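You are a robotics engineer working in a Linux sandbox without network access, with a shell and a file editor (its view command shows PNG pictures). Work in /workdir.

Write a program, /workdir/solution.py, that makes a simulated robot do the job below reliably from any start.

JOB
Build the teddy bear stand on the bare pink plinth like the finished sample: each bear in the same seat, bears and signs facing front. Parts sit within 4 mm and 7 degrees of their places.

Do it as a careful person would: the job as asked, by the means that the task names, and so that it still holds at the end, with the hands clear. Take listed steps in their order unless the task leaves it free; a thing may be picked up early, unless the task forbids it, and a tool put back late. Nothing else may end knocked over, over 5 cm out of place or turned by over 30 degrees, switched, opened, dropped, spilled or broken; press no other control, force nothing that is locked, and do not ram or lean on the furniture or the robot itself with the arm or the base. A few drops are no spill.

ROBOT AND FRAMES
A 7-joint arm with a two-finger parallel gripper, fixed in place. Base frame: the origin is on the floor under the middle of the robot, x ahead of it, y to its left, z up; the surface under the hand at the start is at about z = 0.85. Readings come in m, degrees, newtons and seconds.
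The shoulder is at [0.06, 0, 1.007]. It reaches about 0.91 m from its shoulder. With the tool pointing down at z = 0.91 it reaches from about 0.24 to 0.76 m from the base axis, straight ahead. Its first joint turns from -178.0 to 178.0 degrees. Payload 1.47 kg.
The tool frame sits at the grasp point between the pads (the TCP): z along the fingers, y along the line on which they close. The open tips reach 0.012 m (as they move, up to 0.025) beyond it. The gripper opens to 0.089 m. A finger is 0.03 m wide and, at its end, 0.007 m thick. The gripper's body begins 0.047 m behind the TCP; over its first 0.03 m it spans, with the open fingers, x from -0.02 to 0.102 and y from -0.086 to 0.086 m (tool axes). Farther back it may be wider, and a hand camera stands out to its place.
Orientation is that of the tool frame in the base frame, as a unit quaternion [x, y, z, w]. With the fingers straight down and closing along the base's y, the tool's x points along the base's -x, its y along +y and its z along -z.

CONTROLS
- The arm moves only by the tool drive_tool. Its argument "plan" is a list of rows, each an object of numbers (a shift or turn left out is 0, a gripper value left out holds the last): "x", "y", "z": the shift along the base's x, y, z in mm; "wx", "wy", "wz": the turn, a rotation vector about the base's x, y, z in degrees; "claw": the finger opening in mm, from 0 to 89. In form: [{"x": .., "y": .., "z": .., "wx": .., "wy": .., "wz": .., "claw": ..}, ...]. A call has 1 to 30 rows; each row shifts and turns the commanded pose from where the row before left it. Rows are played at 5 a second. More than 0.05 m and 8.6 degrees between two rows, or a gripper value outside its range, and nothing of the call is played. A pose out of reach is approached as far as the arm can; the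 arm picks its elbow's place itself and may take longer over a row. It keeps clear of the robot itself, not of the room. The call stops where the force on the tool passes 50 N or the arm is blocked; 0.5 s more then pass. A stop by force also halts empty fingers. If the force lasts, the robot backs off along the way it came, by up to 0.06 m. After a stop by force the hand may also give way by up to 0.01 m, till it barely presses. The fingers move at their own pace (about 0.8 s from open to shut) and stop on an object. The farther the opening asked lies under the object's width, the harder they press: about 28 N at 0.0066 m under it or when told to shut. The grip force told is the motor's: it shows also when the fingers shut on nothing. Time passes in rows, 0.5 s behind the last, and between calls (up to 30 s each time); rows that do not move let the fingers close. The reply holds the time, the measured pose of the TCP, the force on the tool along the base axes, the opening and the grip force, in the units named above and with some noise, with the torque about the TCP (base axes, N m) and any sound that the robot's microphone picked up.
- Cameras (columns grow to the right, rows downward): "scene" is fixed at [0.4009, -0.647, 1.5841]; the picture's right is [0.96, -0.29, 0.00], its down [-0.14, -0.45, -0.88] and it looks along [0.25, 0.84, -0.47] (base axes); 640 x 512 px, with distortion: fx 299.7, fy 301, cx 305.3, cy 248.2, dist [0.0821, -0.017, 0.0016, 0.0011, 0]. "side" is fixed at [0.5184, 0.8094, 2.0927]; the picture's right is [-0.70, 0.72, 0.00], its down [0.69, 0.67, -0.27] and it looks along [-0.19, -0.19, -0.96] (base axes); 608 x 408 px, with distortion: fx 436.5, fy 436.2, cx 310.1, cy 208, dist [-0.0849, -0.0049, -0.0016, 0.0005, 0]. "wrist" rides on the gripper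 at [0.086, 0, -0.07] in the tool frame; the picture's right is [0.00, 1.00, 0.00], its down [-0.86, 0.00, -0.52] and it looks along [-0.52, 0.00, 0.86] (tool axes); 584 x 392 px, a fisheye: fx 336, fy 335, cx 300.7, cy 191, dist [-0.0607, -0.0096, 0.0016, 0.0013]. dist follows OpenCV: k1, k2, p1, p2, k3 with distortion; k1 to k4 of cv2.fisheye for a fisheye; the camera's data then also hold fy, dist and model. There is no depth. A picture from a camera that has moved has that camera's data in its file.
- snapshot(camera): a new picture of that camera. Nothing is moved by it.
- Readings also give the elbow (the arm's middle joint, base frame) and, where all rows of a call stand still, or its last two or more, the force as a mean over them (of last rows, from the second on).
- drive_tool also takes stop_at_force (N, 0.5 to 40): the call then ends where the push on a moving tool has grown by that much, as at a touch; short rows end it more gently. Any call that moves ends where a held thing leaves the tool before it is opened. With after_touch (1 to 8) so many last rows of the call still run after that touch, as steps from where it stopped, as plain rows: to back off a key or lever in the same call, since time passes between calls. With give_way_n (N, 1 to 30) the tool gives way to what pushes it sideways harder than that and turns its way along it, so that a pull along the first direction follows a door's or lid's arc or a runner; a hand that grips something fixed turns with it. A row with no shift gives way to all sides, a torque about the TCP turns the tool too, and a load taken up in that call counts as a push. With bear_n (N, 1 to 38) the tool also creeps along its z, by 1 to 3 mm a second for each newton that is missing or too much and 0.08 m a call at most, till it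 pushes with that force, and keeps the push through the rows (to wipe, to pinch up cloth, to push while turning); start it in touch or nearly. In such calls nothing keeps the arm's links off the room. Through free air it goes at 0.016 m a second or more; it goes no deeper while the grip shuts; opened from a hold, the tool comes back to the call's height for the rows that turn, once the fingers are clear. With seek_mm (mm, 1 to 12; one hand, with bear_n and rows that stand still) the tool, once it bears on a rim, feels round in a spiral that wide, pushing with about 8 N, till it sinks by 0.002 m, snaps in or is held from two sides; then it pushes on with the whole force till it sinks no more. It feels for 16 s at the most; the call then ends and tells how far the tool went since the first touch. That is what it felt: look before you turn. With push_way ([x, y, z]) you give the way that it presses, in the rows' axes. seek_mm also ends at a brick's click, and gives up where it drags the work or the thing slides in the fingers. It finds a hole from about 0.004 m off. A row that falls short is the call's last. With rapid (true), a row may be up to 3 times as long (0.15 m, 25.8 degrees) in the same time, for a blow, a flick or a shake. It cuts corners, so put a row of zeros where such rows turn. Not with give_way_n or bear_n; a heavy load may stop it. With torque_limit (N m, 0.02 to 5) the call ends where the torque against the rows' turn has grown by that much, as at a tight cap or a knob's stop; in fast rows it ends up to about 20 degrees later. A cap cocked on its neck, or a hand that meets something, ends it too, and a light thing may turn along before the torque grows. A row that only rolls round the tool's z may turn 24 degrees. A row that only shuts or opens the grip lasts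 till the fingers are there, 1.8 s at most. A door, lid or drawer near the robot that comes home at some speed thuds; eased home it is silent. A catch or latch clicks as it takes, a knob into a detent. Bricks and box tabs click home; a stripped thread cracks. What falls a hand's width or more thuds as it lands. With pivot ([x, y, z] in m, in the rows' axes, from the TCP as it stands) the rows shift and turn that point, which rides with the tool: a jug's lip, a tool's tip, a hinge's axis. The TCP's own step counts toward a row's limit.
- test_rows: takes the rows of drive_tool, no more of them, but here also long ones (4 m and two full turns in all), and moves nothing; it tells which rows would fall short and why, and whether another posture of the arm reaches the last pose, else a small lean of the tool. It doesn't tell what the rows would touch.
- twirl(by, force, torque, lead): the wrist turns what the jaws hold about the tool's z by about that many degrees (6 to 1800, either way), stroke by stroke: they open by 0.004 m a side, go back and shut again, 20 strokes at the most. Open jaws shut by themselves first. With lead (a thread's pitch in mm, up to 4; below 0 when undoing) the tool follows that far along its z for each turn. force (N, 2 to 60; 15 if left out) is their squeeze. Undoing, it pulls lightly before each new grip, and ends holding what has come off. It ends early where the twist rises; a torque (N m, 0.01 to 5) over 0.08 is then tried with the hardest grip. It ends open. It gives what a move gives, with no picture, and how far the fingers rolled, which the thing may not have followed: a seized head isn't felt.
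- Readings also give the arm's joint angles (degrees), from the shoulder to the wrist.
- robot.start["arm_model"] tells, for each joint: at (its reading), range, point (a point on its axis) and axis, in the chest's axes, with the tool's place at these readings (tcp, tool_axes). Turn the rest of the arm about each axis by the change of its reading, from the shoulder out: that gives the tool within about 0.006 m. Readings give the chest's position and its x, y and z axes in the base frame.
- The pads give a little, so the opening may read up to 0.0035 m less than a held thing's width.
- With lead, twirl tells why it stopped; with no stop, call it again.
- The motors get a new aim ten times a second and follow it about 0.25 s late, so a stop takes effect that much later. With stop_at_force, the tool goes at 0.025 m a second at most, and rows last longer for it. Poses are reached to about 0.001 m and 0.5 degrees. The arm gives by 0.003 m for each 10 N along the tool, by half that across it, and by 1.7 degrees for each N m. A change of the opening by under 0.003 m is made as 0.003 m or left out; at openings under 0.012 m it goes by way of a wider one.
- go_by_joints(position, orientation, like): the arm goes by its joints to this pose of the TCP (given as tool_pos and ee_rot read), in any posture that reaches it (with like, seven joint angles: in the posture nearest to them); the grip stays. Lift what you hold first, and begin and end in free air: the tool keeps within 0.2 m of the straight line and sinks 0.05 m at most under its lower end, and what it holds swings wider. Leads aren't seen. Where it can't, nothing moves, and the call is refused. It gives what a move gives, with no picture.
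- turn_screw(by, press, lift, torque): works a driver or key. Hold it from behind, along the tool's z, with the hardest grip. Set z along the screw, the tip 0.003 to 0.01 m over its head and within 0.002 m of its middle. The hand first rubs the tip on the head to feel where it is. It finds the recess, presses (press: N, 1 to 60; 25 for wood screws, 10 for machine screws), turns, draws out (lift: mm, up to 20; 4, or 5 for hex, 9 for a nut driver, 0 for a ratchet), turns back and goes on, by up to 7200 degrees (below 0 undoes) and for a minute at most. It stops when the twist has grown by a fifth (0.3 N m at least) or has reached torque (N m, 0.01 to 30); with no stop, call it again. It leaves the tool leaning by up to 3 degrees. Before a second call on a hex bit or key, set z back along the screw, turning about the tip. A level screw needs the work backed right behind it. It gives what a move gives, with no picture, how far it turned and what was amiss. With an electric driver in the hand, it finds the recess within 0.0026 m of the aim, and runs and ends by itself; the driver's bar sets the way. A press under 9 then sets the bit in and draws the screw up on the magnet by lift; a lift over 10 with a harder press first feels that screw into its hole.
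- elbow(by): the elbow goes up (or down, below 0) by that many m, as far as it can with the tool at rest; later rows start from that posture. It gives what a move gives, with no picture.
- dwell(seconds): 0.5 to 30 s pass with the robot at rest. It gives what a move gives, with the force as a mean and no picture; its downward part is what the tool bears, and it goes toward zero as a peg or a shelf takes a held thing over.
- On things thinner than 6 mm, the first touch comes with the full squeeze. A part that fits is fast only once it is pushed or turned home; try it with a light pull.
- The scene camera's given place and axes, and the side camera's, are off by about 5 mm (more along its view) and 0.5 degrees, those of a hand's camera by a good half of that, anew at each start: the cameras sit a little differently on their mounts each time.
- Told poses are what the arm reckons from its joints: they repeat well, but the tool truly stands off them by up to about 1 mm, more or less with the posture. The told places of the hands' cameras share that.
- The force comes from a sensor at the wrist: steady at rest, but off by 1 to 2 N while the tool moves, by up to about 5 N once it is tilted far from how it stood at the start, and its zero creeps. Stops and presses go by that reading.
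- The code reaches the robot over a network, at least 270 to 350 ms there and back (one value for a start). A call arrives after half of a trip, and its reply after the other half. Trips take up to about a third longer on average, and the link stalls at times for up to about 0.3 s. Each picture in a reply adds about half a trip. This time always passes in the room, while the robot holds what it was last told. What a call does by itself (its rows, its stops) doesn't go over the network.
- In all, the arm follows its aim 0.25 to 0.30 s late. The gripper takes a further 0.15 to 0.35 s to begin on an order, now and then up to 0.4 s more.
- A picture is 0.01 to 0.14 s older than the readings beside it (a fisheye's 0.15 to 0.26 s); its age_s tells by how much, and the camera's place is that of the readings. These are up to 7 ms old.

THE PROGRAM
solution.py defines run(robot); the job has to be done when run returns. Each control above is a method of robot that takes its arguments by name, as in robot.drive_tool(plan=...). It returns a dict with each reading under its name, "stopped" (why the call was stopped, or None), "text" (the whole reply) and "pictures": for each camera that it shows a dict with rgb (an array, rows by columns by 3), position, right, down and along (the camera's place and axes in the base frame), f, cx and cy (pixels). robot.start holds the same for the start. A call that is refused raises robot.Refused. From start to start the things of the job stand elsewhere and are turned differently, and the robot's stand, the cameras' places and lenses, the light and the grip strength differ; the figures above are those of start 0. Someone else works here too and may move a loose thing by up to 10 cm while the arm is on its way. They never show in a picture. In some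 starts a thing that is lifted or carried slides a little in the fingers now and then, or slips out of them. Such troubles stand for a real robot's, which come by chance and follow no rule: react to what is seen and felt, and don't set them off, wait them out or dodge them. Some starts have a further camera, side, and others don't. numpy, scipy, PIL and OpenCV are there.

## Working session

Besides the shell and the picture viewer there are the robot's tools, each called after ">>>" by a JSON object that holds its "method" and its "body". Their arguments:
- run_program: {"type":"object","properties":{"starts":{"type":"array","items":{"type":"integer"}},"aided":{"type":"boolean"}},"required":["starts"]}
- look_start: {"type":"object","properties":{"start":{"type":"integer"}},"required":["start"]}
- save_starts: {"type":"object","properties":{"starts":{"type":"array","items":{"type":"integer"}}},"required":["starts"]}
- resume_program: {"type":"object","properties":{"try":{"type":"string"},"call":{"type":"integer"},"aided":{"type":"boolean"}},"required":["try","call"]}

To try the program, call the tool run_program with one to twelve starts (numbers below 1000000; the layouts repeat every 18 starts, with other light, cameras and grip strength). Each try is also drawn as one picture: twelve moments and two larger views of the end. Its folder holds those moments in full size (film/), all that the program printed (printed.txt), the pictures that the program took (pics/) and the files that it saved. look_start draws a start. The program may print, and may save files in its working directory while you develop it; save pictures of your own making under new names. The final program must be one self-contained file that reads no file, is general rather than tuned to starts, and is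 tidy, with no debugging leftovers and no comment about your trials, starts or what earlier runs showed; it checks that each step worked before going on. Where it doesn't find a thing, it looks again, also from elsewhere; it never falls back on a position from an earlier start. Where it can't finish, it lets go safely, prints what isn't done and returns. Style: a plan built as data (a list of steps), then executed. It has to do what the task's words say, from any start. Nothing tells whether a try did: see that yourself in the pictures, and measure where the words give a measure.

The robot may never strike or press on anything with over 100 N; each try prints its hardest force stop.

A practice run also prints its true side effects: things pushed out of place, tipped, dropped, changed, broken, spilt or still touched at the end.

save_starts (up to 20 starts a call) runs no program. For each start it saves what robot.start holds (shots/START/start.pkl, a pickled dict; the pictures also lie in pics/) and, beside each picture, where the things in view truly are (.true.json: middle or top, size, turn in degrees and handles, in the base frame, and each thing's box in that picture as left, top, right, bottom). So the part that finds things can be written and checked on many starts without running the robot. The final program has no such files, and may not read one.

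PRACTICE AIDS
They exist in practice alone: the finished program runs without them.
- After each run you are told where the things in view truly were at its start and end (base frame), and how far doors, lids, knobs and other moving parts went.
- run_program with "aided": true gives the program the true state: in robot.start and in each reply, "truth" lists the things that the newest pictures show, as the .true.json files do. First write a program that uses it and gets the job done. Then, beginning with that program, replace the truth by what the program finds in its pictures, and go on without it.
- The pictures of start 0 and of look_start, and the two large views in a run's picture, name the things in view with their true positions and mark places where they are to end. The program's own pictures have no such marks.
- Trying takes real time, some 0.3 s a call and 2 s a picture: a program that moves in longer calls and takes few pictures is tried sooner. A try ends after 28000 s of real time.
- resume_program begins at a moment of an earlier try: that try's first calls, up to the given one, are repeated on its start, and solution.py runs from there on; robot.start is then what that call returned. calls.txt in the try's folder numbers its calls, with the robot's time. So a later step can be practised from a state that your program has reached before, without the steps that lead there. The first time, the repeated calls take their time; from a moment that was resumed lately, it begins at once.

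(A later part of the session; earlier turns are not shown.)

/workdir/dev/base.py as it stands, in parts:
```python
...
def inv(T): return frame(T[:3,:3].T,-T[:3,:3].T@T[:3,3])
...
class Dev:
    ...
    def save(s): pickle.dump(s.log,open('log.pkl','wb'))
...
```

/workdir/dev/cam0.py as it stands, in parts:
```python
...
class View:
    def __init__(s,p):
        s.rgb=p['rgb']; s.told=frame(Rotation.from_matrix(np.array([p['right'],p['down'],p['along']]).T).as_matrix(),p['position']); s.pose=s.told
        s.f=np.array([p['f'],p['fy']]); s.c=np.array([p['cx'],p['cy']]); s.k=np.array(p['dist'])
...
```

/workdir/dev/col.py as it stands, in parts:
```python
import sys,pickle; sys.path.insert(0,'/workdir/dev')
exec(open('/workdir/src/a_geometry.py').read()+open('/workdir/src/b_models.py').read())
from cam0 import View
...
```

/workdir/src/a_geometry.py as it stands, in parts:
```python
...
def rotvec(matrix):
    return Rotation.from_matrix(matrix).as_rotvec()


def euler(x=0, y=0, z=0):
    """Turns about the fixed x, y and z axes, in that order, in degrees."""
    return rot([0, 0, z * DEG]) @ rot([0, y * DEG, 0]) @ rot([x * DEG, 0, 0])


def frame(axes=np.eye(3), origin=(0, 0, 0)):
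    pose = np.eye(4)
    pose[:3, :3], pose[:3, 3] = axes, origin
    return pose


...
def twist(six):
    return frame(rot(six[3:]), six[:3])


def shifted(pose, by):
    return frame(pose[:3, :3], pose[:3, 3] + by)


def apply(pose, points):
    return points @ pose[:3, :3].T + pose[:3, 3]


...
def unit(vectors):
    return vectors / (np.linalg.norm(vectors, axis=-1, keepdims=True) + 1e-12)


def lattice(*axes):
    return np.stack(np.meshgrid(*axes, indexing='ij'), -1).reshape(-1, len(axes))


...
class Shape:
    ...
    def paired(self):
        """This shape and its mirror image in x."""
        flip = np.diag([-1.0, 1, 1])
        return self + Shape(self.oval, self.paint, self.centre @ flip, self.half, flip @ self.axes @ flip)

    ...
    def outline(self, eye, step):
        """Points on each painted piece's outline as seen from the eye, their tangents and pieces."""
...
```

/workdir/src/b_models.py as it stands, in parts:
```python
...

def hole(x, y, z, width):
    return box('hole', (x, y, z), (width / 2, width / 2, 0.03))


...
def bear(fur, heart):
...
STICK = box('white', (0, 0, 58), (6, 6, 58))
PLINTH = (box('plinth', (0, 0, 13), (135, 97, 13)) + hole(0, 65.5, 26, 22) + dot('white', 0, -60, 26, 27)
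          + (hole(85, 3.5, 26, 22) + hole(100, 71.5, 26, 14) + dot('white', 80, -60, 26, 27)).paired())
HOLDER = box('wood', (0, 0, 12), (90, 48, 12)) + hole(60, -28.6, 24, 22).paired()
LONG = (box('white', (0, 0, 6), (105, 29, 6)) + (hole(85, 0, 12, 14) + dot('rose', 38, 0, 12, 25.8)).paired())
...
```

View /tmp/m.png

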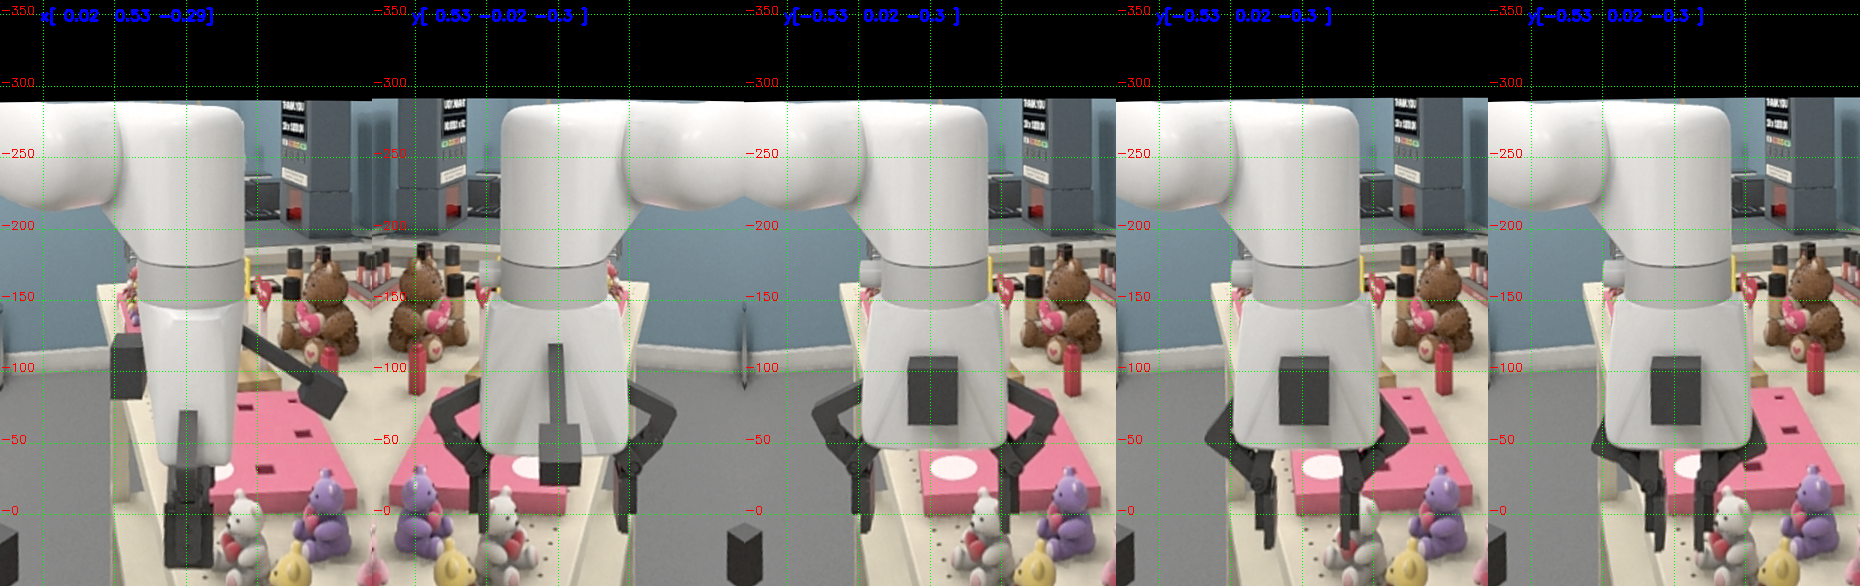

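```bash
cd /workdir/src; python - <<'E'
s=open('b_models.py').read()
s=s.replace("""def hole(x, y, z, width):
    return box('hole', (x, y, z), (width / 2, width / 2, 0.03))""","""def hole(x, y, z, width, paint='hole'):
    return box(paint, (x, y, z), (width / 2, width / 2, 0.03))""")
s=s.replace("hole(0, 65.5, 26, 22)","hole(0, 65.5, 26, 22, 'socket')").replace("hole(85, 3.5, 26, 22) + hole(100, 71.5, 26, 14)","hole(85, 3.5, 26, 22, 'socket') + hole(100, 71.5, 26, 14, 'socket')").replace("hole(60, -28.6, 24, 22).paired()","hole(60, -28.6, 24, 22, 'dark').paired()")
s+='''

def fingertip(opening):
    """How far the finger tips reach beyond the TCP."""
    return np.sqrt(0.055 ** 2 - (opening / 2 - 0.009) ** 2) - 0.0299


def fingers(opening):
    inner, tip = opening / 2 / MM, fingertip(opening) / MM
    links = [box('', (0, side * (inner + thick / 2), tip - (a + b) / 2), (wide / 2, thick / 2, (b - a) / 2))
             for a, b, wide, thick in ((0, 20, 31, 8), (20, 44, 33, 15), (44, 58, 34, 28), (58, 100, 18, 43))
             for side in (-1, 1)]
    return sum(links[1:], links[0])


PALM = (box('', (4, 0, -62), (25, 51, 15)) + box('', (-5, 0, -114), (47, 50, 37)) + box('', (93, 0, -82), (21, 16, 20))
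        + box('', (60, 0, -110), (30, 6, 24)) + box('', (0, 0, -220), (44, 44, 70)))


'''
open('b_models.py','w').write(s)
E
cat > c_vision.py <<'E'
# ---------------------------------------------------------------- seeing

# Colour relative to the table's, and the least and most of it that light and shade leave.
PALETTE = {
    'table': ((1, 1, 1), 0.55, 1.3), 'white': ((0.94, 0.96, 1.07), 0.6, 1.5),
    'plinth': ((1.03, 0.5, 0.7), 0.5, 1.25), 'rose': ((1.21, 1.03, 1.22), 0.7, 1.2),
    'red': ((0.75, 0.26, 0.32), 0.5, 1.5), 'pink': ((0.9, 0.66, 0.82), 0.55, 1.35),
    'yellow': ((0.81, 0.72, 0.4), 0.55, 1.4), 'purple': ((0.55, 0.45, 0.78), 0.5, 1.5),
    'brown': ((0.55, 0.41, 0.33), 0.5, 1.4), 'lemon': ((1, 0.89, 0.2), 0.5, 1.3),
    'wood': ((0.81, 0.69, 0.53), 0.65, 1.3), 'hole': ((0.42, 0.41, 0.41), 0.4, 1.6),
    'socket': ((0.36, 0.17, 0.23), 0.3, 1.6), 'dark': ((0.3, 0.26, 0.22), 0, 1.3),
    'floor': ((0.29, 0.31, 0.36), 0.2, 1.9),
}
UPRIGHT = np.array([10 * MM, 10 * MM, 0.3 * MM, 0.1 * DEG, 0.1 * DEG, 20 * DEG])


class Camera:
    """What all wrist pictures share: the lens, the colour cast and how the camera sits on its mount."""

    def __init__(self, picture, tool):
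        self.focal = np.array([picture['f'], picture['fy']])
        self.middle = np.array([picture['cx'], picture['cy']])
        self.bend = np.r_[picture['dist'][3::-1], 1]
        self.seat = inv(tool) @ self.told(picture)
        self.mount = np.eye(4)
        self.tints = []
        self.level = 170.0

    @staticmethod
    def told(picture):
        axes = np.array([picture['right'], picture['down'], picture['along']]).T
        return frame(Rotation.from_matrix(axes).as_matrix(), picture['position'])

    def project(self, points):
        off = np.hypot(points[..., 0], points[..., 1]) + 1e-12
        angle = np.minimum(np.arctan2(off, points[..., 2]), 1.6)
        return points[..., :2] * (angle * np.polyval(self.bend, angle ** 2) / off)[..., None] * self.focal + self.middle

    def white(self, rgb):
        """The table's colour in this picture. The first pictures that show much of it settle its tint."""
        pixels = rgb[::3, ::3].reshape(-1, 3) + 1.0
        light = pixels.mean(1)
        tint = pixels / light[:, None]
        pale = (tint.min(1) > 0.55 * tint.max(1)) & (light > max(60, np.median(light))) & (pixels.max(1) < 252)
        if not self.tints or (len(self.tints) < 9 and pale.mean() > 0.25):
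            self.tints.append(np.median(tint[pale] if pale.any() else tint, axis=0))
        cast = np.median(self.tints, axis=0)
        table = (np.abs(tint - cast).max(1) < 0.03) & (light > 60)
        if table.mean() > 0.03:
            self.level = np.percentile(light[table], 60)
        return (cast * self.level).astype(np.float32)


class View:
    """One wrist picture."""

    def __init__(self, camera, picture, opening):
        self.camera, self.rgb, self.told = camera, picture['rgb'], camera.told(picture)
        self.tool = self.told @ inv(camera.seat)
        self.white = camera.white(self.rgb)
        self.maps = {}
        hidden = np.zeros(self.rgb.shape[:2], np.uint8)
        for corners in fingers(opening).at(self.tool).corners():
            cv2.fillConvexPoly(hidden, cv2.convexHull(self.project(corners).astype(np.int32)), 1)
        hidden[[0, -12]], hidden[-12:], hidden[:, [0, -1]] = 1, 1, 1
        self.open = cv2.dilate(hidden, np.ones((11, 11), np.uint8)) == 0

    @property
    def pose(self):
        return self.told @ self.camera.mount

    @property
    def eye(self):
        return self.pose[:3, 3]

    def project(self, points):
        return self.camera.project(apply(inv(self.pose), points))

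    def pick(self, image, pixels):
        """The image's values at these pixels; its border stands for what lies outside."""
        rows, columns = image.shape[:2]
        return image[np.clip(pixels[..., 1] + 0.5, 0, rows - 1).astype(int),
                     np.clip(pixels[..., 0] + 0.5, 0, columns - 1).astype(int)]

    def shows(self, points):
        return self.pick(self.open, self.project(points))

    def like(self, paint):
        """For each pixel, from 0 to 1, how well it fits the paint."""
        if paint not in self.maps:
            colour, least, most = PALETTE[paint]
            colour = np.float32(colour)
            seen = cv2.GaussianBlur(self.rgb.astype(np.float32), (0, 0), 0.7)
            sound = (seen < 250).astype(np.float32) + 1e-4
            seen /= self.white
            amount = np.clip((sound * seen) @ colour / (sound @ colour ** 2), least, most)
            miss = seen - np.minimum(amount[..., None] * colour, 255 / self.white)
            paler = np.float32(unit(1 - colour * colour.sum() / (colour @ colour)))
            gloss = (miss @ paler) ** 2
            far = ((miss * miss) @ np.ones(3, np.float32) - gloss) / 0.03 ** 2 + gloss / (0.025 + 0.22 * colour.std()) ** 2
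            fit = 1 / (1 + (far / 2) ** 2)
            if paint == 'white':
                fit *= fit / (fit + self.like('table') / 2 + 1e-3)
            self.maps[paint] = fit.astype(np.float16)
        return self.maps[paint]

    def contour(self, shape):
        """Visible outline points, their pixels and outward normals, pixels a metre outwards, and paints."""
        eye = self.eye
        pixel = np.linalg.norm(shape.centre[0] - eye) / self.camera.focal[0]
        points, tangents, pieces = shape.outline(eye, 2.5 * pixel)
        out = unit(np.cross(tangents, points - eye))
        out *= np.sign(((points - shape.centre[pieces]) * out).sum(1))[:, None]
        inner, _ = shape.cast(eye, points - 0.6 * pixel * out - eye)
        outer, depth = shape.cast(eye, points + 0.9 * pixel * out - eye)
        paints = np.r_[shape.paint, ['air']]
        pixels = self.project(points)
        keep = (inner == pieces) & (paints[outer] != paints[pieces]) & (depth > 0.98) & self.pick(self.open, pixels)
        points, pixels, out = points[keep], pixels[keep], out[keep]
        normals = unit(self.project(points + 1e-4 * unit(tangents[keep])) - pixels)[:, ::-1] * [1, -1]
        gain = ((self.project(points + 1e-4 * out) - pixels) * normals).sum(1) / 1e-4
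        return points, pixels, normals * np.sign(gain)[:, None], out * np.abs(gain)[:, None], paints[pieces[keep]]

    def edges(self, pixels, normals, paints, reach):
        """How far along each normal the paint's edge lies, and how clear that edge is (0 to 1)."""
        steps = np.arange(-reach - 2, reach + 2.1, 0.5)
        lines = (pixels[:, None] + steps[:, None] * normals[:, None]).astype(np.float32)
        side = np.float32(normals[:, None, ::-1] * [1, -1])
        image = self.rgb.astype(np.float32)
        tones = sum(cv2.remap(image, lines + k * side, None, cv2.INTER_LINEAR) for k in (-1, 0, 1)) / 3 / self.white
        slope = np.gradient(tones, axis=1) * 2
        sharp = np.linalg.norm(2 * slope - slope.mean(2, keepdims=True), axis=2)
        inside = np.zeros_like(sharp)
        for paint in set(paints):
            k = paints == paint
            inside[k] = self.pick(self.like(paint), lines[k] - 2 * normals[k, None])
        merit = np.sqrt(sharp) * (0.35 + inside) * np.exp(-0.5 * (steps / reach) ** 2) * self.pick(self.open, lines)
        merit[:, 1:-1] *= (sharp[:, 1:-1] >= sharp[:, :-2]) & (sharp[:, 1:-1] >= sharp[:, 2:])
        best, row = merit[:, 4:-4].argmax(1) + 4, np.arange(len(pixels))
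        window = best[:, None] + np.arange(-4, 5)
        rise = np.gradient(tones ** 2.2, axis=1)
        weight = (rise[row[:, None], window] * rise[row, best][:, None]).sum(2)
        weight = np.maximum(weight - 0.25 * weight.max(1, keepdims=True), 0) + 1e-12
        clear = np.clip(sharp[row, best] / 0.03 - 0.5, 0, 1) * (merit[row, best] > 0)
        return (weight * steps[window]).sum(1) / weight.sum(1), clear


def fit(shape, pose, views, slack=UPRIGHT, about=None, hiding=None, reaches=(5, 4, 3, 2, 2), mount=False):
    """Moves the pose till the shape's outline lies on the pictures' edges, and with mount the camera too.

    slack tells how far the pose may be off, along and round the axes of the frame about.
    Gives the pose and the share of the outline that lies on an edge.
    """
    about = pose if about is None else about
    camera, local, share = views[0].camera, inv(about) @ pose, 0
    slack = np.r_[slack, [4 * MM] * 3 + [0.5 * DEG] * 3 if mount else [1e-9] * 6]
    moved = np.zeros(12)
    for reach in reaches:
        placed = shape.at(about @ local)
        rows, misses, weights, bounds = [], [], [], []
        for view in views:
            points, pixels, normals, gain, paints = view.contour(placed + hiding if hiding else placed)
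            if len(points) < 5:
                continue
            miss, clear = view.edges(pixels, normals, paints, reach)
            rows.append(np.hstack([sign * part @ axes[:3, :3] for sign, axes in ((1, about), (-1, view.pose))
                                   for part in (gain, np.cross(points - axes[:3, 3], gain))]))
            misses.append(miss)
            weights.append(clear * min(1, 40 / len(miss)))
            bounds.append(np.hypot(0.5, 0.4 * MM * np.linalg.norm(gain, axis=1)))
        if not rows:
            return pose, 0
        rows, misses, weights, bounds = (np.concatenate(each) for each in (rows, misses, weights, bounds))
        step = np.zeros(12)
        for _ in range(6):
            weight = weights / bounds ** 2 / (1 + ((misses - rows @ step) / np.maximum(bounds, reach / 2 - 0.5)) ** 2)
            step = np.linalg.solve(rows.T * weight @ rows + np.diag(slack ** -2),
                                   rows.T * weight @ misses - moved / slack ** 2)
        moved += step
        about = about @ twist(step[:6])
        camera.mount = camera.mount @ twist(step[6:])
        share = np.mean((weights > 0) & (np.abs(misses - rows @ step) < 1.3 * bounds))
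    return about @ local, share


def resemblance(shape, view, shifts):
    """How well the picture's colours fit the shape, from -1 to 1, at each of these shifts of it."""
    corners = shape.corners().reshape(-1, 3)
    middle, size = (corners.min(0) + corners.max(0)) / 2, np.linalg.norm(np.ptp(corners, axis=0))
    across = np.linalg.svd((middle - view.eye)[None])[2][1:]
    line = np.linspace(-0.55, 0.55, 40) * size
    points = middle + lattice(line, line) @ across
    pieces, _ = shape.cast(view.eye, points - view.eye)
    solid = pieces >= 0
    ring = ndimage.binary_dilation(solid.reshape(40, 40), iterations=2).ravel() & ~solid
    paints = np.where(solid, shape.paint[pieces], '')
    areas = [(paint, paints == paint, np.sqrt((paints == paint).sum())) for paint in set(paints) - {''}]
    total = sum(weight for _, _, weight in areas) + 1e-9
    pixels, moves = view.project(points), view.project(middle + shifts) - view.project(middle)
    score = np.zeros(len(shifts))
    for paint, area, weight in areas + [(shape.paint[0], ring, -0.6 * total)]:
        values = np.where(view.open, view.like(paint).astype(np.float32) - 0.3, 0)
        score += view.pick(values, pixels[area] + moves[:, None]).mean(1) * weight / total
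    return score / 0.88


def match(shape, poses, views, shifts):
    """The best of these poses at the best of these shifts, and its resemblance."""
    scores = np.array([np.mean([resemblance(shape.at(pose), view, shifts) for view in views], 0) for pose in poses])
    i, j = np.unravel_index(scores.argmax(), scores.shape)
    return shifted(poses[i], shifts[j]), scores[i, j]


def slides(radius, count=6):
    line = np.linspace(-radius, radius, 2 * count + 1)
    return lattice(line, line, [0])


def turns(pose, angles):
    return [frame(euler(z=angle) @ pose[:3, :3], pose[:3, 3]) for angle in angles]


def blobs(paint, height, size, views, count):
    """Places where the pictures agree on a patch of this paint, about this size, at this height."""
    cell = max(4 * MM, size / 5)
    line = np.arange(-1.1, 1.1, cell)
    points = lattice(line, line, [height])
    votes, voters = np.zeros(len(points)), np.zeros(len(points))
    for view in views:
        near = np.flatnonzero(np.abs(points - view.eye).max(1) < 0.7)
        pixels = view.project(points[near])
        seen = view.pick(view.open, pixels)
        votes[near] += view.pick(view.like(paint), pixels) * seen
        voters[near] += seen
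    mean = (votes / (voters + 0.5)).reshape(len(line), -1)
    score = ndimage.gaussian_filter(mean, size / cell) - ndimage.gaussian_filter(mean, 2.5 * size / cell)
    peaks = np.flatnonzero((score == ndimage.maximum_filter(score, int(3 * size / cell))) & (score > 0.02))
    return points[peaks[np.argsort(-score.ravel()[peaks])[:count]]]


E
cd /workdir; cat > dev/lib.py <<'E'
import pickle,glob,time,sys
exec(''.join(open(f).read() for f in sorted(glob.glob('/workdir/src/[a-y]_*.py'))))
np.set_printoptions(precision=3,suppress=True,linewidth=170)
def alltruth(L):
    out=[]
    for r in L:
        for t in r.get('truth') or []:
            if not any(o['name']==t['name'] and np.linalg.norm(np.array(o['centre'])-t['centre'])<0.004 for o in out): out.append(t)
    return out
def TP(t): return frame(euler(z=t['yaw']),(t['centre'][0],t['centre'][1],t['foot_top_z'][0]))
def toolof(r): return frame(Rotation.from_quat(r['ee_rot']).as_matrix(),r['tool_pos'])
def load(run,s,first=()):
    L=pickle.load(open(f'/workdir/runs/{run}_start{s}/log.pkl','rb')); st=pickle.load(open(f'/workdir/shots/{s%18}/start.pkl','rb'))
    cam=Camera(st['pictures']['wrist'],toolof(st)); cam.white(st['pictures']['wrist']['rgb'])
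    V=[View(cam,r['pictures']['wrist'],r['last']['opening']) for r in L]
    for v,r in zip(V,L): v.tag=r['tag']; v.truth=r.get('truth')
    return cam,V,alltruth(L)
def yawof(p): return np.degrees(np.arctan2(p[1,0],p[0,0]))
def err(p,t,sym=360): 
    q=TP(t); return np.r_[(p[:3,3]-q[:3,3])*1000,(yawof(p)-yawof(q)+sym/2)%sym-sym/2].round(1)
def draw(v,shs,box=None,z=2,mask=False):
    im=v.rgb[:,:,::-1].copy(); x0,y0,x1,y1=box or (0,0,584,392)
    if mask: im[cv2.morphologyEx(v.open.astype(np.uint8),cv2.MORPH_GRADIENT,np.ones((2,2)))>0]=(255,255,0)
    im=cv2.resize(im[y0:y1,x0:x1],None,fx=z,fy=z,interpolation=cv2.INTER_CUBIC)
    for sh in shs:
        for p in (v.contour(sh)[1]-[x0,y0]+0.5)*z-0.5: cv2.circle(im,(int(p[0]*16),int(p[1]*16)),14,(0,255,0),-1,cv2.LINE_AA,4)
    return im
def crop(v,sh,r=60,z=3):
    c=v.project(sh.centre.mean(0)).astype(int); c=np.clip(c,r,[584-r,392-r]); return draw(v,[sh],(c[0]-r,c[1]-r,c[0]+r,c[1]+r),z)
def sheet(ims,n,f='/tmp/m.png'):
    ims=list(ims)
    while len(ims)%n: ims.append(ims[0]*0)
    cv2.imwrite(f,np.vstack([np.hstack(ims[i:i+n]) for i in range(0,len(ims),n)]))
E
cat > dev/t1.py <<'E'
exec(open('/workdir/dev/lib.py').read())
M={}
for s in range(12):
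    cam,V,T=load('007',s); t=[t for t in T if 'plinth' in t['name']][0]; t0=time.time()
    v=[V[6]]; best=None
    for c in blobs('plinth',0.876,0.06,v,2):
        p,sc=match(PLINTH,turns(frame(origin=c-[0,0,.026]),range(0,360,10)),v,slides(0.06))
        p,sc=match(PLINTH,turns(p,range(-6,7,3)),v,slides(0.012,4))
        p,q=fit(PLINTH,p,v)
        if best is None or sc>best[1]: best=p,sc,q
    p=best[0]; t1=time.time()
    p2,q=fit(PLINTH,p,V[12:]+V[5:8],mount=True,reaches=(12,8,5,3,2,2)); M[s]=cam.mount.copy()
    p3,q3=fit(PLINTH,p2,V[12:]+V[5:8],slack=UPRIGHT*[1,1,30,1,1,1],mount=True,reaches=(2,2,2))
    print(s,err(p,t),np.round(best[1:],2),'|',err(p2,t),round(q,2),M[s][:3,3]*1000,rotvec(M[s][:3,:3])/DEG,'free z',err(p3,t),round(t1-t0,1),round(time.time()-t1,1))
pickle.dump(M,open('/tmp/mounts.pkl','wb'))
sheet([draw(V[i],[PLINTH.at(p3)],z=1,mask=True) for i in (5,12,13)]+[cv2.cvtColor((V[4].like(k).astype(float)*255).astype(np.uint8),cv2.COLOR_GRAY2BGR) for k in ('table','white','plinth','red','pink','brown')],3)
E
python dev/t1.py
```

```text
0 [-0.5  2.8 -0.4  0.1] [0.72 0.83] | [-0.5 -0.3 -0.5 -0. ] 0.98 [ 0.645  1.894 -3.377] [-0.024  0.1    0.135] free z [-0.5 -0.3 -0.6 -0. ] 0.6 0.6
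1 [-0.5 -0.6  0.4  0.1] [0.81 0.95] | [-0.3  0.1  0.1  0.1] 0.96 [0.66  1.323 2.155] [ 0.189 -0.099 -0.05 ] free z [-0.3  0.2 -0.3  0.1] 0.6 0.6
2 [-0.7  1.2  0.4  0.5] [0.64 0.94] | [-0.4  0.4  0.1  0.3] 0.96 [0.367 1.889 2.35 ] [0.145 0.097 0.179] free z [-0.3  0.4 -0.5  0.3] 0.6 0.6
3 [-3.4  2.2  0.4  0.4] [0.79 0.81] | [-0.6  0.4  0.2  0.1] 0.9 [3.454 1.421 2.4  ] [0.167 0.049 0.305] free z [-0.5  0.4 -0.1  0.1] 0.7 0.6
4 [-2.   1.6 -0.1  0.1] [0.72 0.98] | [-0.5 -0.7 -0.1 -0.1] 0.96 [ 1.913 -0.054 -0.592] [-0.117  0.082  0.132] free z [-0.5 -0.7  0.  -0.1] 0.6 0.6
5 [-0.6  1.3  0.3 -0.2] [0.69 0.97] | [ 0.3 -0.3  0.3 -0.4] 0.98 [1.17  0.604 0.73 ] [-0.058  0.042  0.196] free z [ 0.3 -0.3  0.2 -0.4] 0.6 0.6
6 [-0.3 -1.9 -0.3 -0.2] [0.75 0.98] | [-0.4 -0.6 -0.3 -0.1] 0.94 [-2.146  0.08  -1.594] [ 0.164  0.158 -0.074] free z [-0.4 -0.6 -0.2 -0.1] 0.6 0.5
7 [-0.1  2.  -0.4 -0.2] [0.78 0.86] | [-0.8  0.8 -0.3 -0.2] 0.92 [-1.792 -0.455 -2.462] [-0.204  0.309 -0.057] free z [-0.8  0.8 -0.3 -0.2] 0.6 0.5
8 [ 1.  -1.4 -0.2 -0.1] [0.72 0.99] | [ 0.5 -0.6 -0.6 -0. ] 0.92 [ 0.709  0.941 -1.246] [ 0.109 -0.196 -0.08 ] free z [ 0.6 -0.5 -1.4 -0. ] 0.6 0.5
9 [ 1.7 -2.2  0.4  0.3] [0.73 0.44] | [1.1 0.1 0.3 0.3] 0.96 [-1.981  1.265  4.235] [ 0.185 -0.043 -0.046] free z [1.1 0.1 0.3 0.3] 0.6 0.5
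10 [ 0.7  1.1 -0.1  0.1] [0.7  0.98] | [-0.1 -0.5 -0.3 -0. ] 0.95 [-0.708  2.684 -0.716] [0.11  0.09  0.019] free z [-0.  -0.5 -0.6 -0. ] 0.6 0.5
11 [ 1.8 -1.4  0.4  0.3] [0.79 0.64] | [2.3 0.9 0.4 0.4] 0.87 [-0.579 -2.406  3.236] [-0.207  0.091  0.012] free z [2.3 0.9 0.2 0.4] 0.6 0.5
```

View /tmp/m.png

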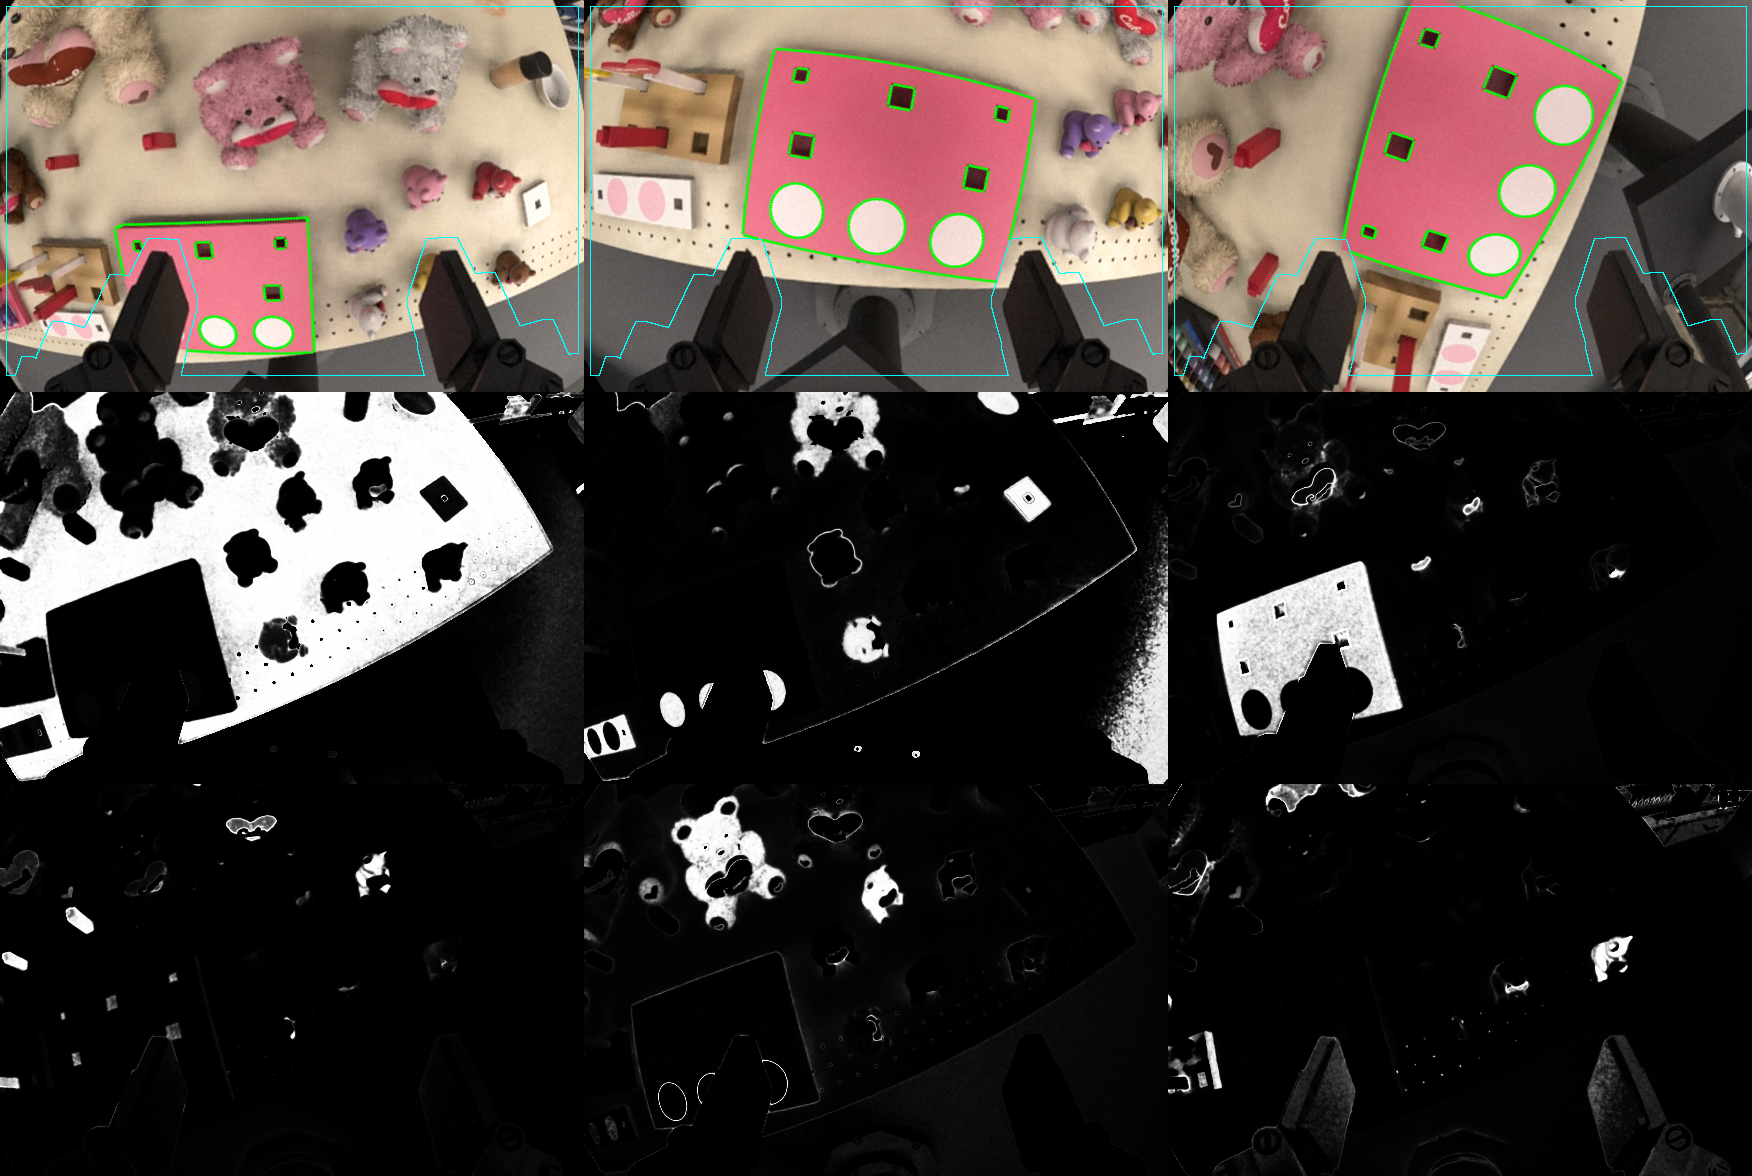

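```bash
cd /workdir; cat > dev/t2.py <<'E'
exec(open('/workdir/dev/lib.py').read())
M=pickle.load(open('/tmp/mounts.pkl','rb'))
for s in (11,9,7,3):
    cam,V,T=load('007',s); t=[t for t in T if 'plinth' in t['name']][0]; cam.mount=M[s]
    L=pickle.load(open(f'/workdir/runs/007_start{s}/log.pkl','rb'))
    print(s,t['centre'],t['yaw'])
    for i in (5,6,7,12,13,14):
        p,q=fit(PLINTH,TP(t),[V[i]],slack=UPRIGHT*[1,1,30,1,1,1]); print('  ',i,err(p,t),round(q,2),L[i]['last']['joint angles'],L[i]['pictures']['wrist']['age_s'],(V[i].tool[:3,3]-L[i]['last']['tool_pos']).round(4)*1000)
    p,q=fit(PLINTH,TP(t),V[12:],mount=True); print('  calib only',err(p,t),q,cam.mount[:3,3]*1000)
E
python dev/t2.py
```

```text
11 [0.401, 0.382, 0.863] -53.0
   5 [ 2.1  0.7 -0.3  0.4] 0.88 [1.7, 22.0, 45.6, 67.9, -19.4, 72.6, 9.7] 0.211 [-0.7 -0.7  0.1]
   6 [ 2.8 -0.5  1.3  0.4] 0.99 [8.4, -45.8, 29.5, 137.5, 42.4, 42.4, -30.8] 0.216 [ 0.1 -0.2 -0.7]
   7 [ 1.1  0.4 -2.   0.4] 0.92 [20.0, 28.1, 64.0, 67.3, -31.5, 75.8, 15.2] 0.22 [-0.9 -0.7 -0.1]
   12 [2.2 1.2 1.2 0.4] 0.99 [46.6, -19.8, 1.6, 125.2, 0.8, 49.8, -0.3] 0.22 [ 0.  -0.6 -0.2]
   13 [2.2 0.9 0.3 0.4] 0.97 [39.8, 7.2, 7.0, 89.8, -5.7, 81.9, 79.2] 0.206 [-0.7 -0.3 -0. ]
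   14 [2.3 0.8 0.2 0.3] 0.99 [46.7, 7.6, 4.0, 89.1, 4.4, 82.2, -78.5] 0.215 [ 0.2 -0.4 -0.3]
  calib only [2.3 0.9 0.2 0.3] 0.9845384265575261 [-1.09  -1.627  3.576]
9 [0.379, 0.33, 0.863] -45.0
   5 [-0.  -0.3 -1.8  0.3] 0.84 [-2.8, 21.9, 48.3, 69.1, -20.3, 71.9, 10.3] 0.22 [ 1.6 -0.7  0.2]
   6 [1.  0.1 0.8 0.4] 0.96 [4.8, -46.0, 30.2, 137.2, 43.7, 43.2, -31.9] 0.196 [1.5 0.2 0.2]
   7 [1.  0.1 0.5 0.3] 0.94 [16.3, 29.2, 67.0, 67.5, -33.6, 76.2, 16.1] 0.208 [1.6 0.3 1.2]
   12 [0.9 0.2 0.5 0.3] 0.98 [44.5, -30.3, 1.4, 133.0, 0.6, 52.5, -0.3] 0.217 [ 1.6  0.1 -0. ]
   13 [1.1 0.  0.  0.3] 0.98 [40.2, -3.2, 3.4, 101.8, -4.7, 80.3, 78.3] 0.196 [ 1.  -1.1 -0.4]
   14 [1.1 0.1 0.5 0.3] 0.99 [43.7, -3.1, 4.4, 101.8, 5.1, 80.3, -78.7] 0.216 [ 0.7  0.7 -0.1]
  calib only [1.1 0.1 0.  0.4] 0.9792699414150519 [-2.312  1.469  4.553]
7 [0.384, 0.334, 0.863] -137.0
   5 [-6.1 -2.4 -6.4 -0.3] 0.66 [-2.2, 22.3, 48.0, 68.1, -20.9, 72.7, 10.2] 0.249 [ 0.2 -0.6  0.1]
   6 [-0.9  0.7 -0.4 -0.2] 0.97 [4.9, -46.0, 30.2, 137.3, 43.6, 42.8, -31.6] 0.246 [ 0.2 -0.5 -0.3]
   7 [-0.6  0.8 -0.4 -0.2] 0.87 [15.7, 28.9, 67.3, 68.0, -33.1, 75.7, 16.1] 0.245 [ 0.7 -0.8 -0.3]
   12 [-0.6  0.9 -0.3 -0.2] 0.97 [44.5, -29.4, 1.2, 132.9, 0.8, 51.3, -0.5] 0.23 [ 0.5 -0.5 -0.2]
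   13 [-0.9  0.8 -0.3 -0.2] 0.84 [39.6, -2.2, 3.9, 100.7, -4.7, 80.3, 78.4] 0.22 [-0.1 -0.8 -0.1]
   14 [-0.8  0.6 -0.4 -0.2] 0.96 [41.9, -1.6, 6.2, 100.0, 4.9, 81.0, -78.9] 0.236 [ 0.5 -0.5 -0.1]
  calib only [-0.8  0.8  0.1 -0.2] 0.9222172552525704 [-1.324 -0.651 -2.902]
3 [0.385, 0.401, 0.863] -45.0
   5 [-6.6 -2.2 -8.9  0.1] 0.74 [3.7, 21.4, 46.0, 68.8, -18.9, 71.8, 9.5] 0.164 [-0.4 -1.2 -0.1]
   6 [-0.5 -0.1  0.7  0. ] 0.96 [11.2, -45.5, 29.5, 137.5, 42.3, 42.3, -31.0] 0.185 [-0.1 -0.9  0.1]
   7 [-1.5 -1.6 -3.6  0. ] 0.82 [22.3, 27.7, 64.2, 67.8, -31.2, 75.3, 15.3] 0.18 [ 0.5 -0.9 -0.1]
   12 [-0.5  0.4  0.3  0.1] 0.97 [49.2, -19.0, 1.5, 124.4, 0.8, 49.6, -0.7] 0.165 [-0.1 -0.9 -0. ]
   13 [-0.5  0.4  0.2  0. ] 0.97 [42.8, 8.4, 7.0, 88.1, -6.0, 82.5, 79.3] 0.156 [-0.9 -0.6  0.3]
   14 [-0.6  0.4  0.1  0.1] 0.97 [46.8, 8.2, 7.0, 88.4, 3.8, 82.1, -77.8] 0.165 [ 0.6 -0.1  0.1]
  calib only [-0.6  0.4  0.   0.1] 0.9655015887426237 [3.669 1.484 2.538]
```

```bash
cd /workdir; cat > dev/t3.py <<'E'
exec(open('/workdir/dev/lib.py').read())
for s in range(12):
    L=pickle.load(open(f'/workdir/runs/007_start{s}/log.pkl','rb')); st=pickle.load(open(f'/workdir/shots/{s}/start.pkl','rb'))
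    S=[inv(toolof(r['last']))@Camera.told(r['pictures']['wrist']) for r in L]
    a=np.array([np.r_[x[:3,3]*1000,rotvec(x[:3,:3])/DEG] for x in S]); x=inv(toolof(st))@Camera.told(st['pictures']['wrist'])
    print(s,a.mean(0).round(2),a.std(0).round(2),'start',np.r_[x[:3,3]*1000,rotvec(x[:3,:3])/DEG].round(2))
print(L[3]['last']['text']); print({k:v for k,v in L[3]['pictures']['wrist'].items() if k!='rgb'}); print(L[3]['text'][:600])
E
python dev/t3.py
```

```text
0 [ 86.07  -0.04 -69.81 -24.41 -24.42  87.53] [0.28 0.42 0.5  0.06 0.08 0.04] start [ 86.3   -0.3  -69.7  -24.43 -24.45  87.55]
1 [ 86.3   -0.34 -69.69 -24.46 -24.4   87.63] [0.37 0.32 0.38 0.07 0.08 0.06] start [ 86.9    0.5  -69.8  -24.43 -24.46  87.66]
2 [ 86.09   0.65 -69.7  -24.38 -24.37  87.66] [0.5  0.54 0.47 0.11 0.09 0.09] start [ 86.4   -0.73 -69.7  -24.45 -24.42  87.69]
3 [ 86.01   0.23 -69.98 -24.42 -24.42  87.69] [0.29 0.26 0.34 0.09 0.06 0.06] start [ 86.5   -0.53 -69.8  -24.37 -24.37  87.69]
4 [ 86.07  -0.17 -69.95 -24.42 -24.4   87.51] [0.42 0.43 0.35 0.06 0.07 0.04] start [ 86.8   -0.03 -69.5  -24.42 -24.42  87.54]
5 [ 86.4    0.19 -69.62 -24.4  -24.39  87.58] [0.39 0.49 0.47 0.05 0.1  0.05] start [ 85.8    0.37 -69.9  -24.37 -24.38  87.62]
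6 [ 86.08  -0.1  -70.03 -24.42 -24.42  87.52] [0.35 0.42 0.42 0.06 0.09 0.14] start [ 86.26   0.   -70.17 -24.31 -24.35  87.51]
7 [ 86.23   0.4  -69.75 -24.39 -24.51  87.63] [0.48 0.29 0.25 0.11 0.09 0.06] start [ 86.06  -0.43 -70.07 -24.34 -24.2   87.67]
8 [ 86.19   0.45 -69.8  -24.42 -24.39  87.61] [0.49 0.59 0.42 0.06 0.05 0.06] start [ 85.9   -0.4  -70.   -24.41 -24.43  87.58]
9 [ 86.45   0.6  -69.76 -24.36 -24.35  87.48] [0.35 0.43 0.38 0.14 0.09 0.06] start [ 85.74  -0.39 -69.73 -24.54 -24.57  87.47]
10 [ 86.04  -0.23 -70.02 -24.36 -24.33  87.59] [0.39 0.39 0.31 0.09 0.1  0.03] start [ 86.76   0.2  -69.97 -24.43 -24.4   87.6 ]
11 [ 85.96  -0.07 -69.81 -24.36 -24.39  87.66] [0.3  0.54 0.35 0.06 0.12 0.06] start [ 86.46  -0.46 -69.87 -24.46 -24.36  87.7 ]
clock: 13.8
tool_pos: [0.6961, 0.0696, 1.1808]
ee_rot: [0.976, 0.055, 0.209, -0.009]
ft_force: [-0.1, -0.1, 0.3]
torque: [0.01, 0.0, 0.0]
opening: 0.0888
grasp_force: 0.0
joint angles: [-12.3, 17.8, 24.7, 69.2, -9.5, 70.5, 4.6]
elbow: [0.1972, -0.0069, 1.271]
joints allow a turn about the tool's z of: [170.0, -190.0]
chest position: [0.0001, -0.0, 1.0068]
chest axes: [[1.0, 0.0, 0.0], [0.0, 1.0, 0.0], [0.0, 0.0, 1.0]]
{'position': array([0.746, 0.075, 1.279]), 'right': array([ 0.11 , -0.994,  0.003]), 'down': array([-0.987, -0.109,  0.122]), 'along': array([-0.121, -0.016, -0.993]), 'f': 336.0, 'cx': 300.7, 'cy': 191.0, 'fy': 335.0, 'dist': array([-0.061, -0.01 ,  0.002,  0.001]), 'model': 'fisheye', 'age_s': 0.216}
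taken
```

```bash
cd /workdir; cat > dev/t4.py <<'E'
exec(open('/workdir/dev/lib.py').read())
cam,V,T=load('004',0)
t=[t for t in T if 'plinth' in t['name']][0]
p,q=fit(PLINTH,TP(t),V[:10]+[V[14]],mount=True,reaches=(8,5,3,2,2)); print(err(p,t),q,cam.mount[:3,3]*1000,rotvec(cam.mount[:3,:3])/DEG)
np.save('/tmp/mount0b.npy',cam.mount)
B=bear('brown','plinth'); p,q=fit(B,frame(euler(z=-31),(.538,.075,.85)),V[16:31]); print(p[:3,3],yawof(p),q)
ims=[]
for v in V[16:31]:
    v.rgb=(255*(v.rgb/255)**0.7).astype(np.uint8); ims.append(crop(v,B.at(p),62,3))
sheet(ims,5)
E
python dev/t4.py
```

```text
[-0.4 -0.1 -0.   0.2] 0.9678260869565217 [ 0.232  1.607 -3.679] [-0.068  0.181 -0.098]
[0.538 0.075 0.85 ] -30.610746213516823 0.833974358974359
```

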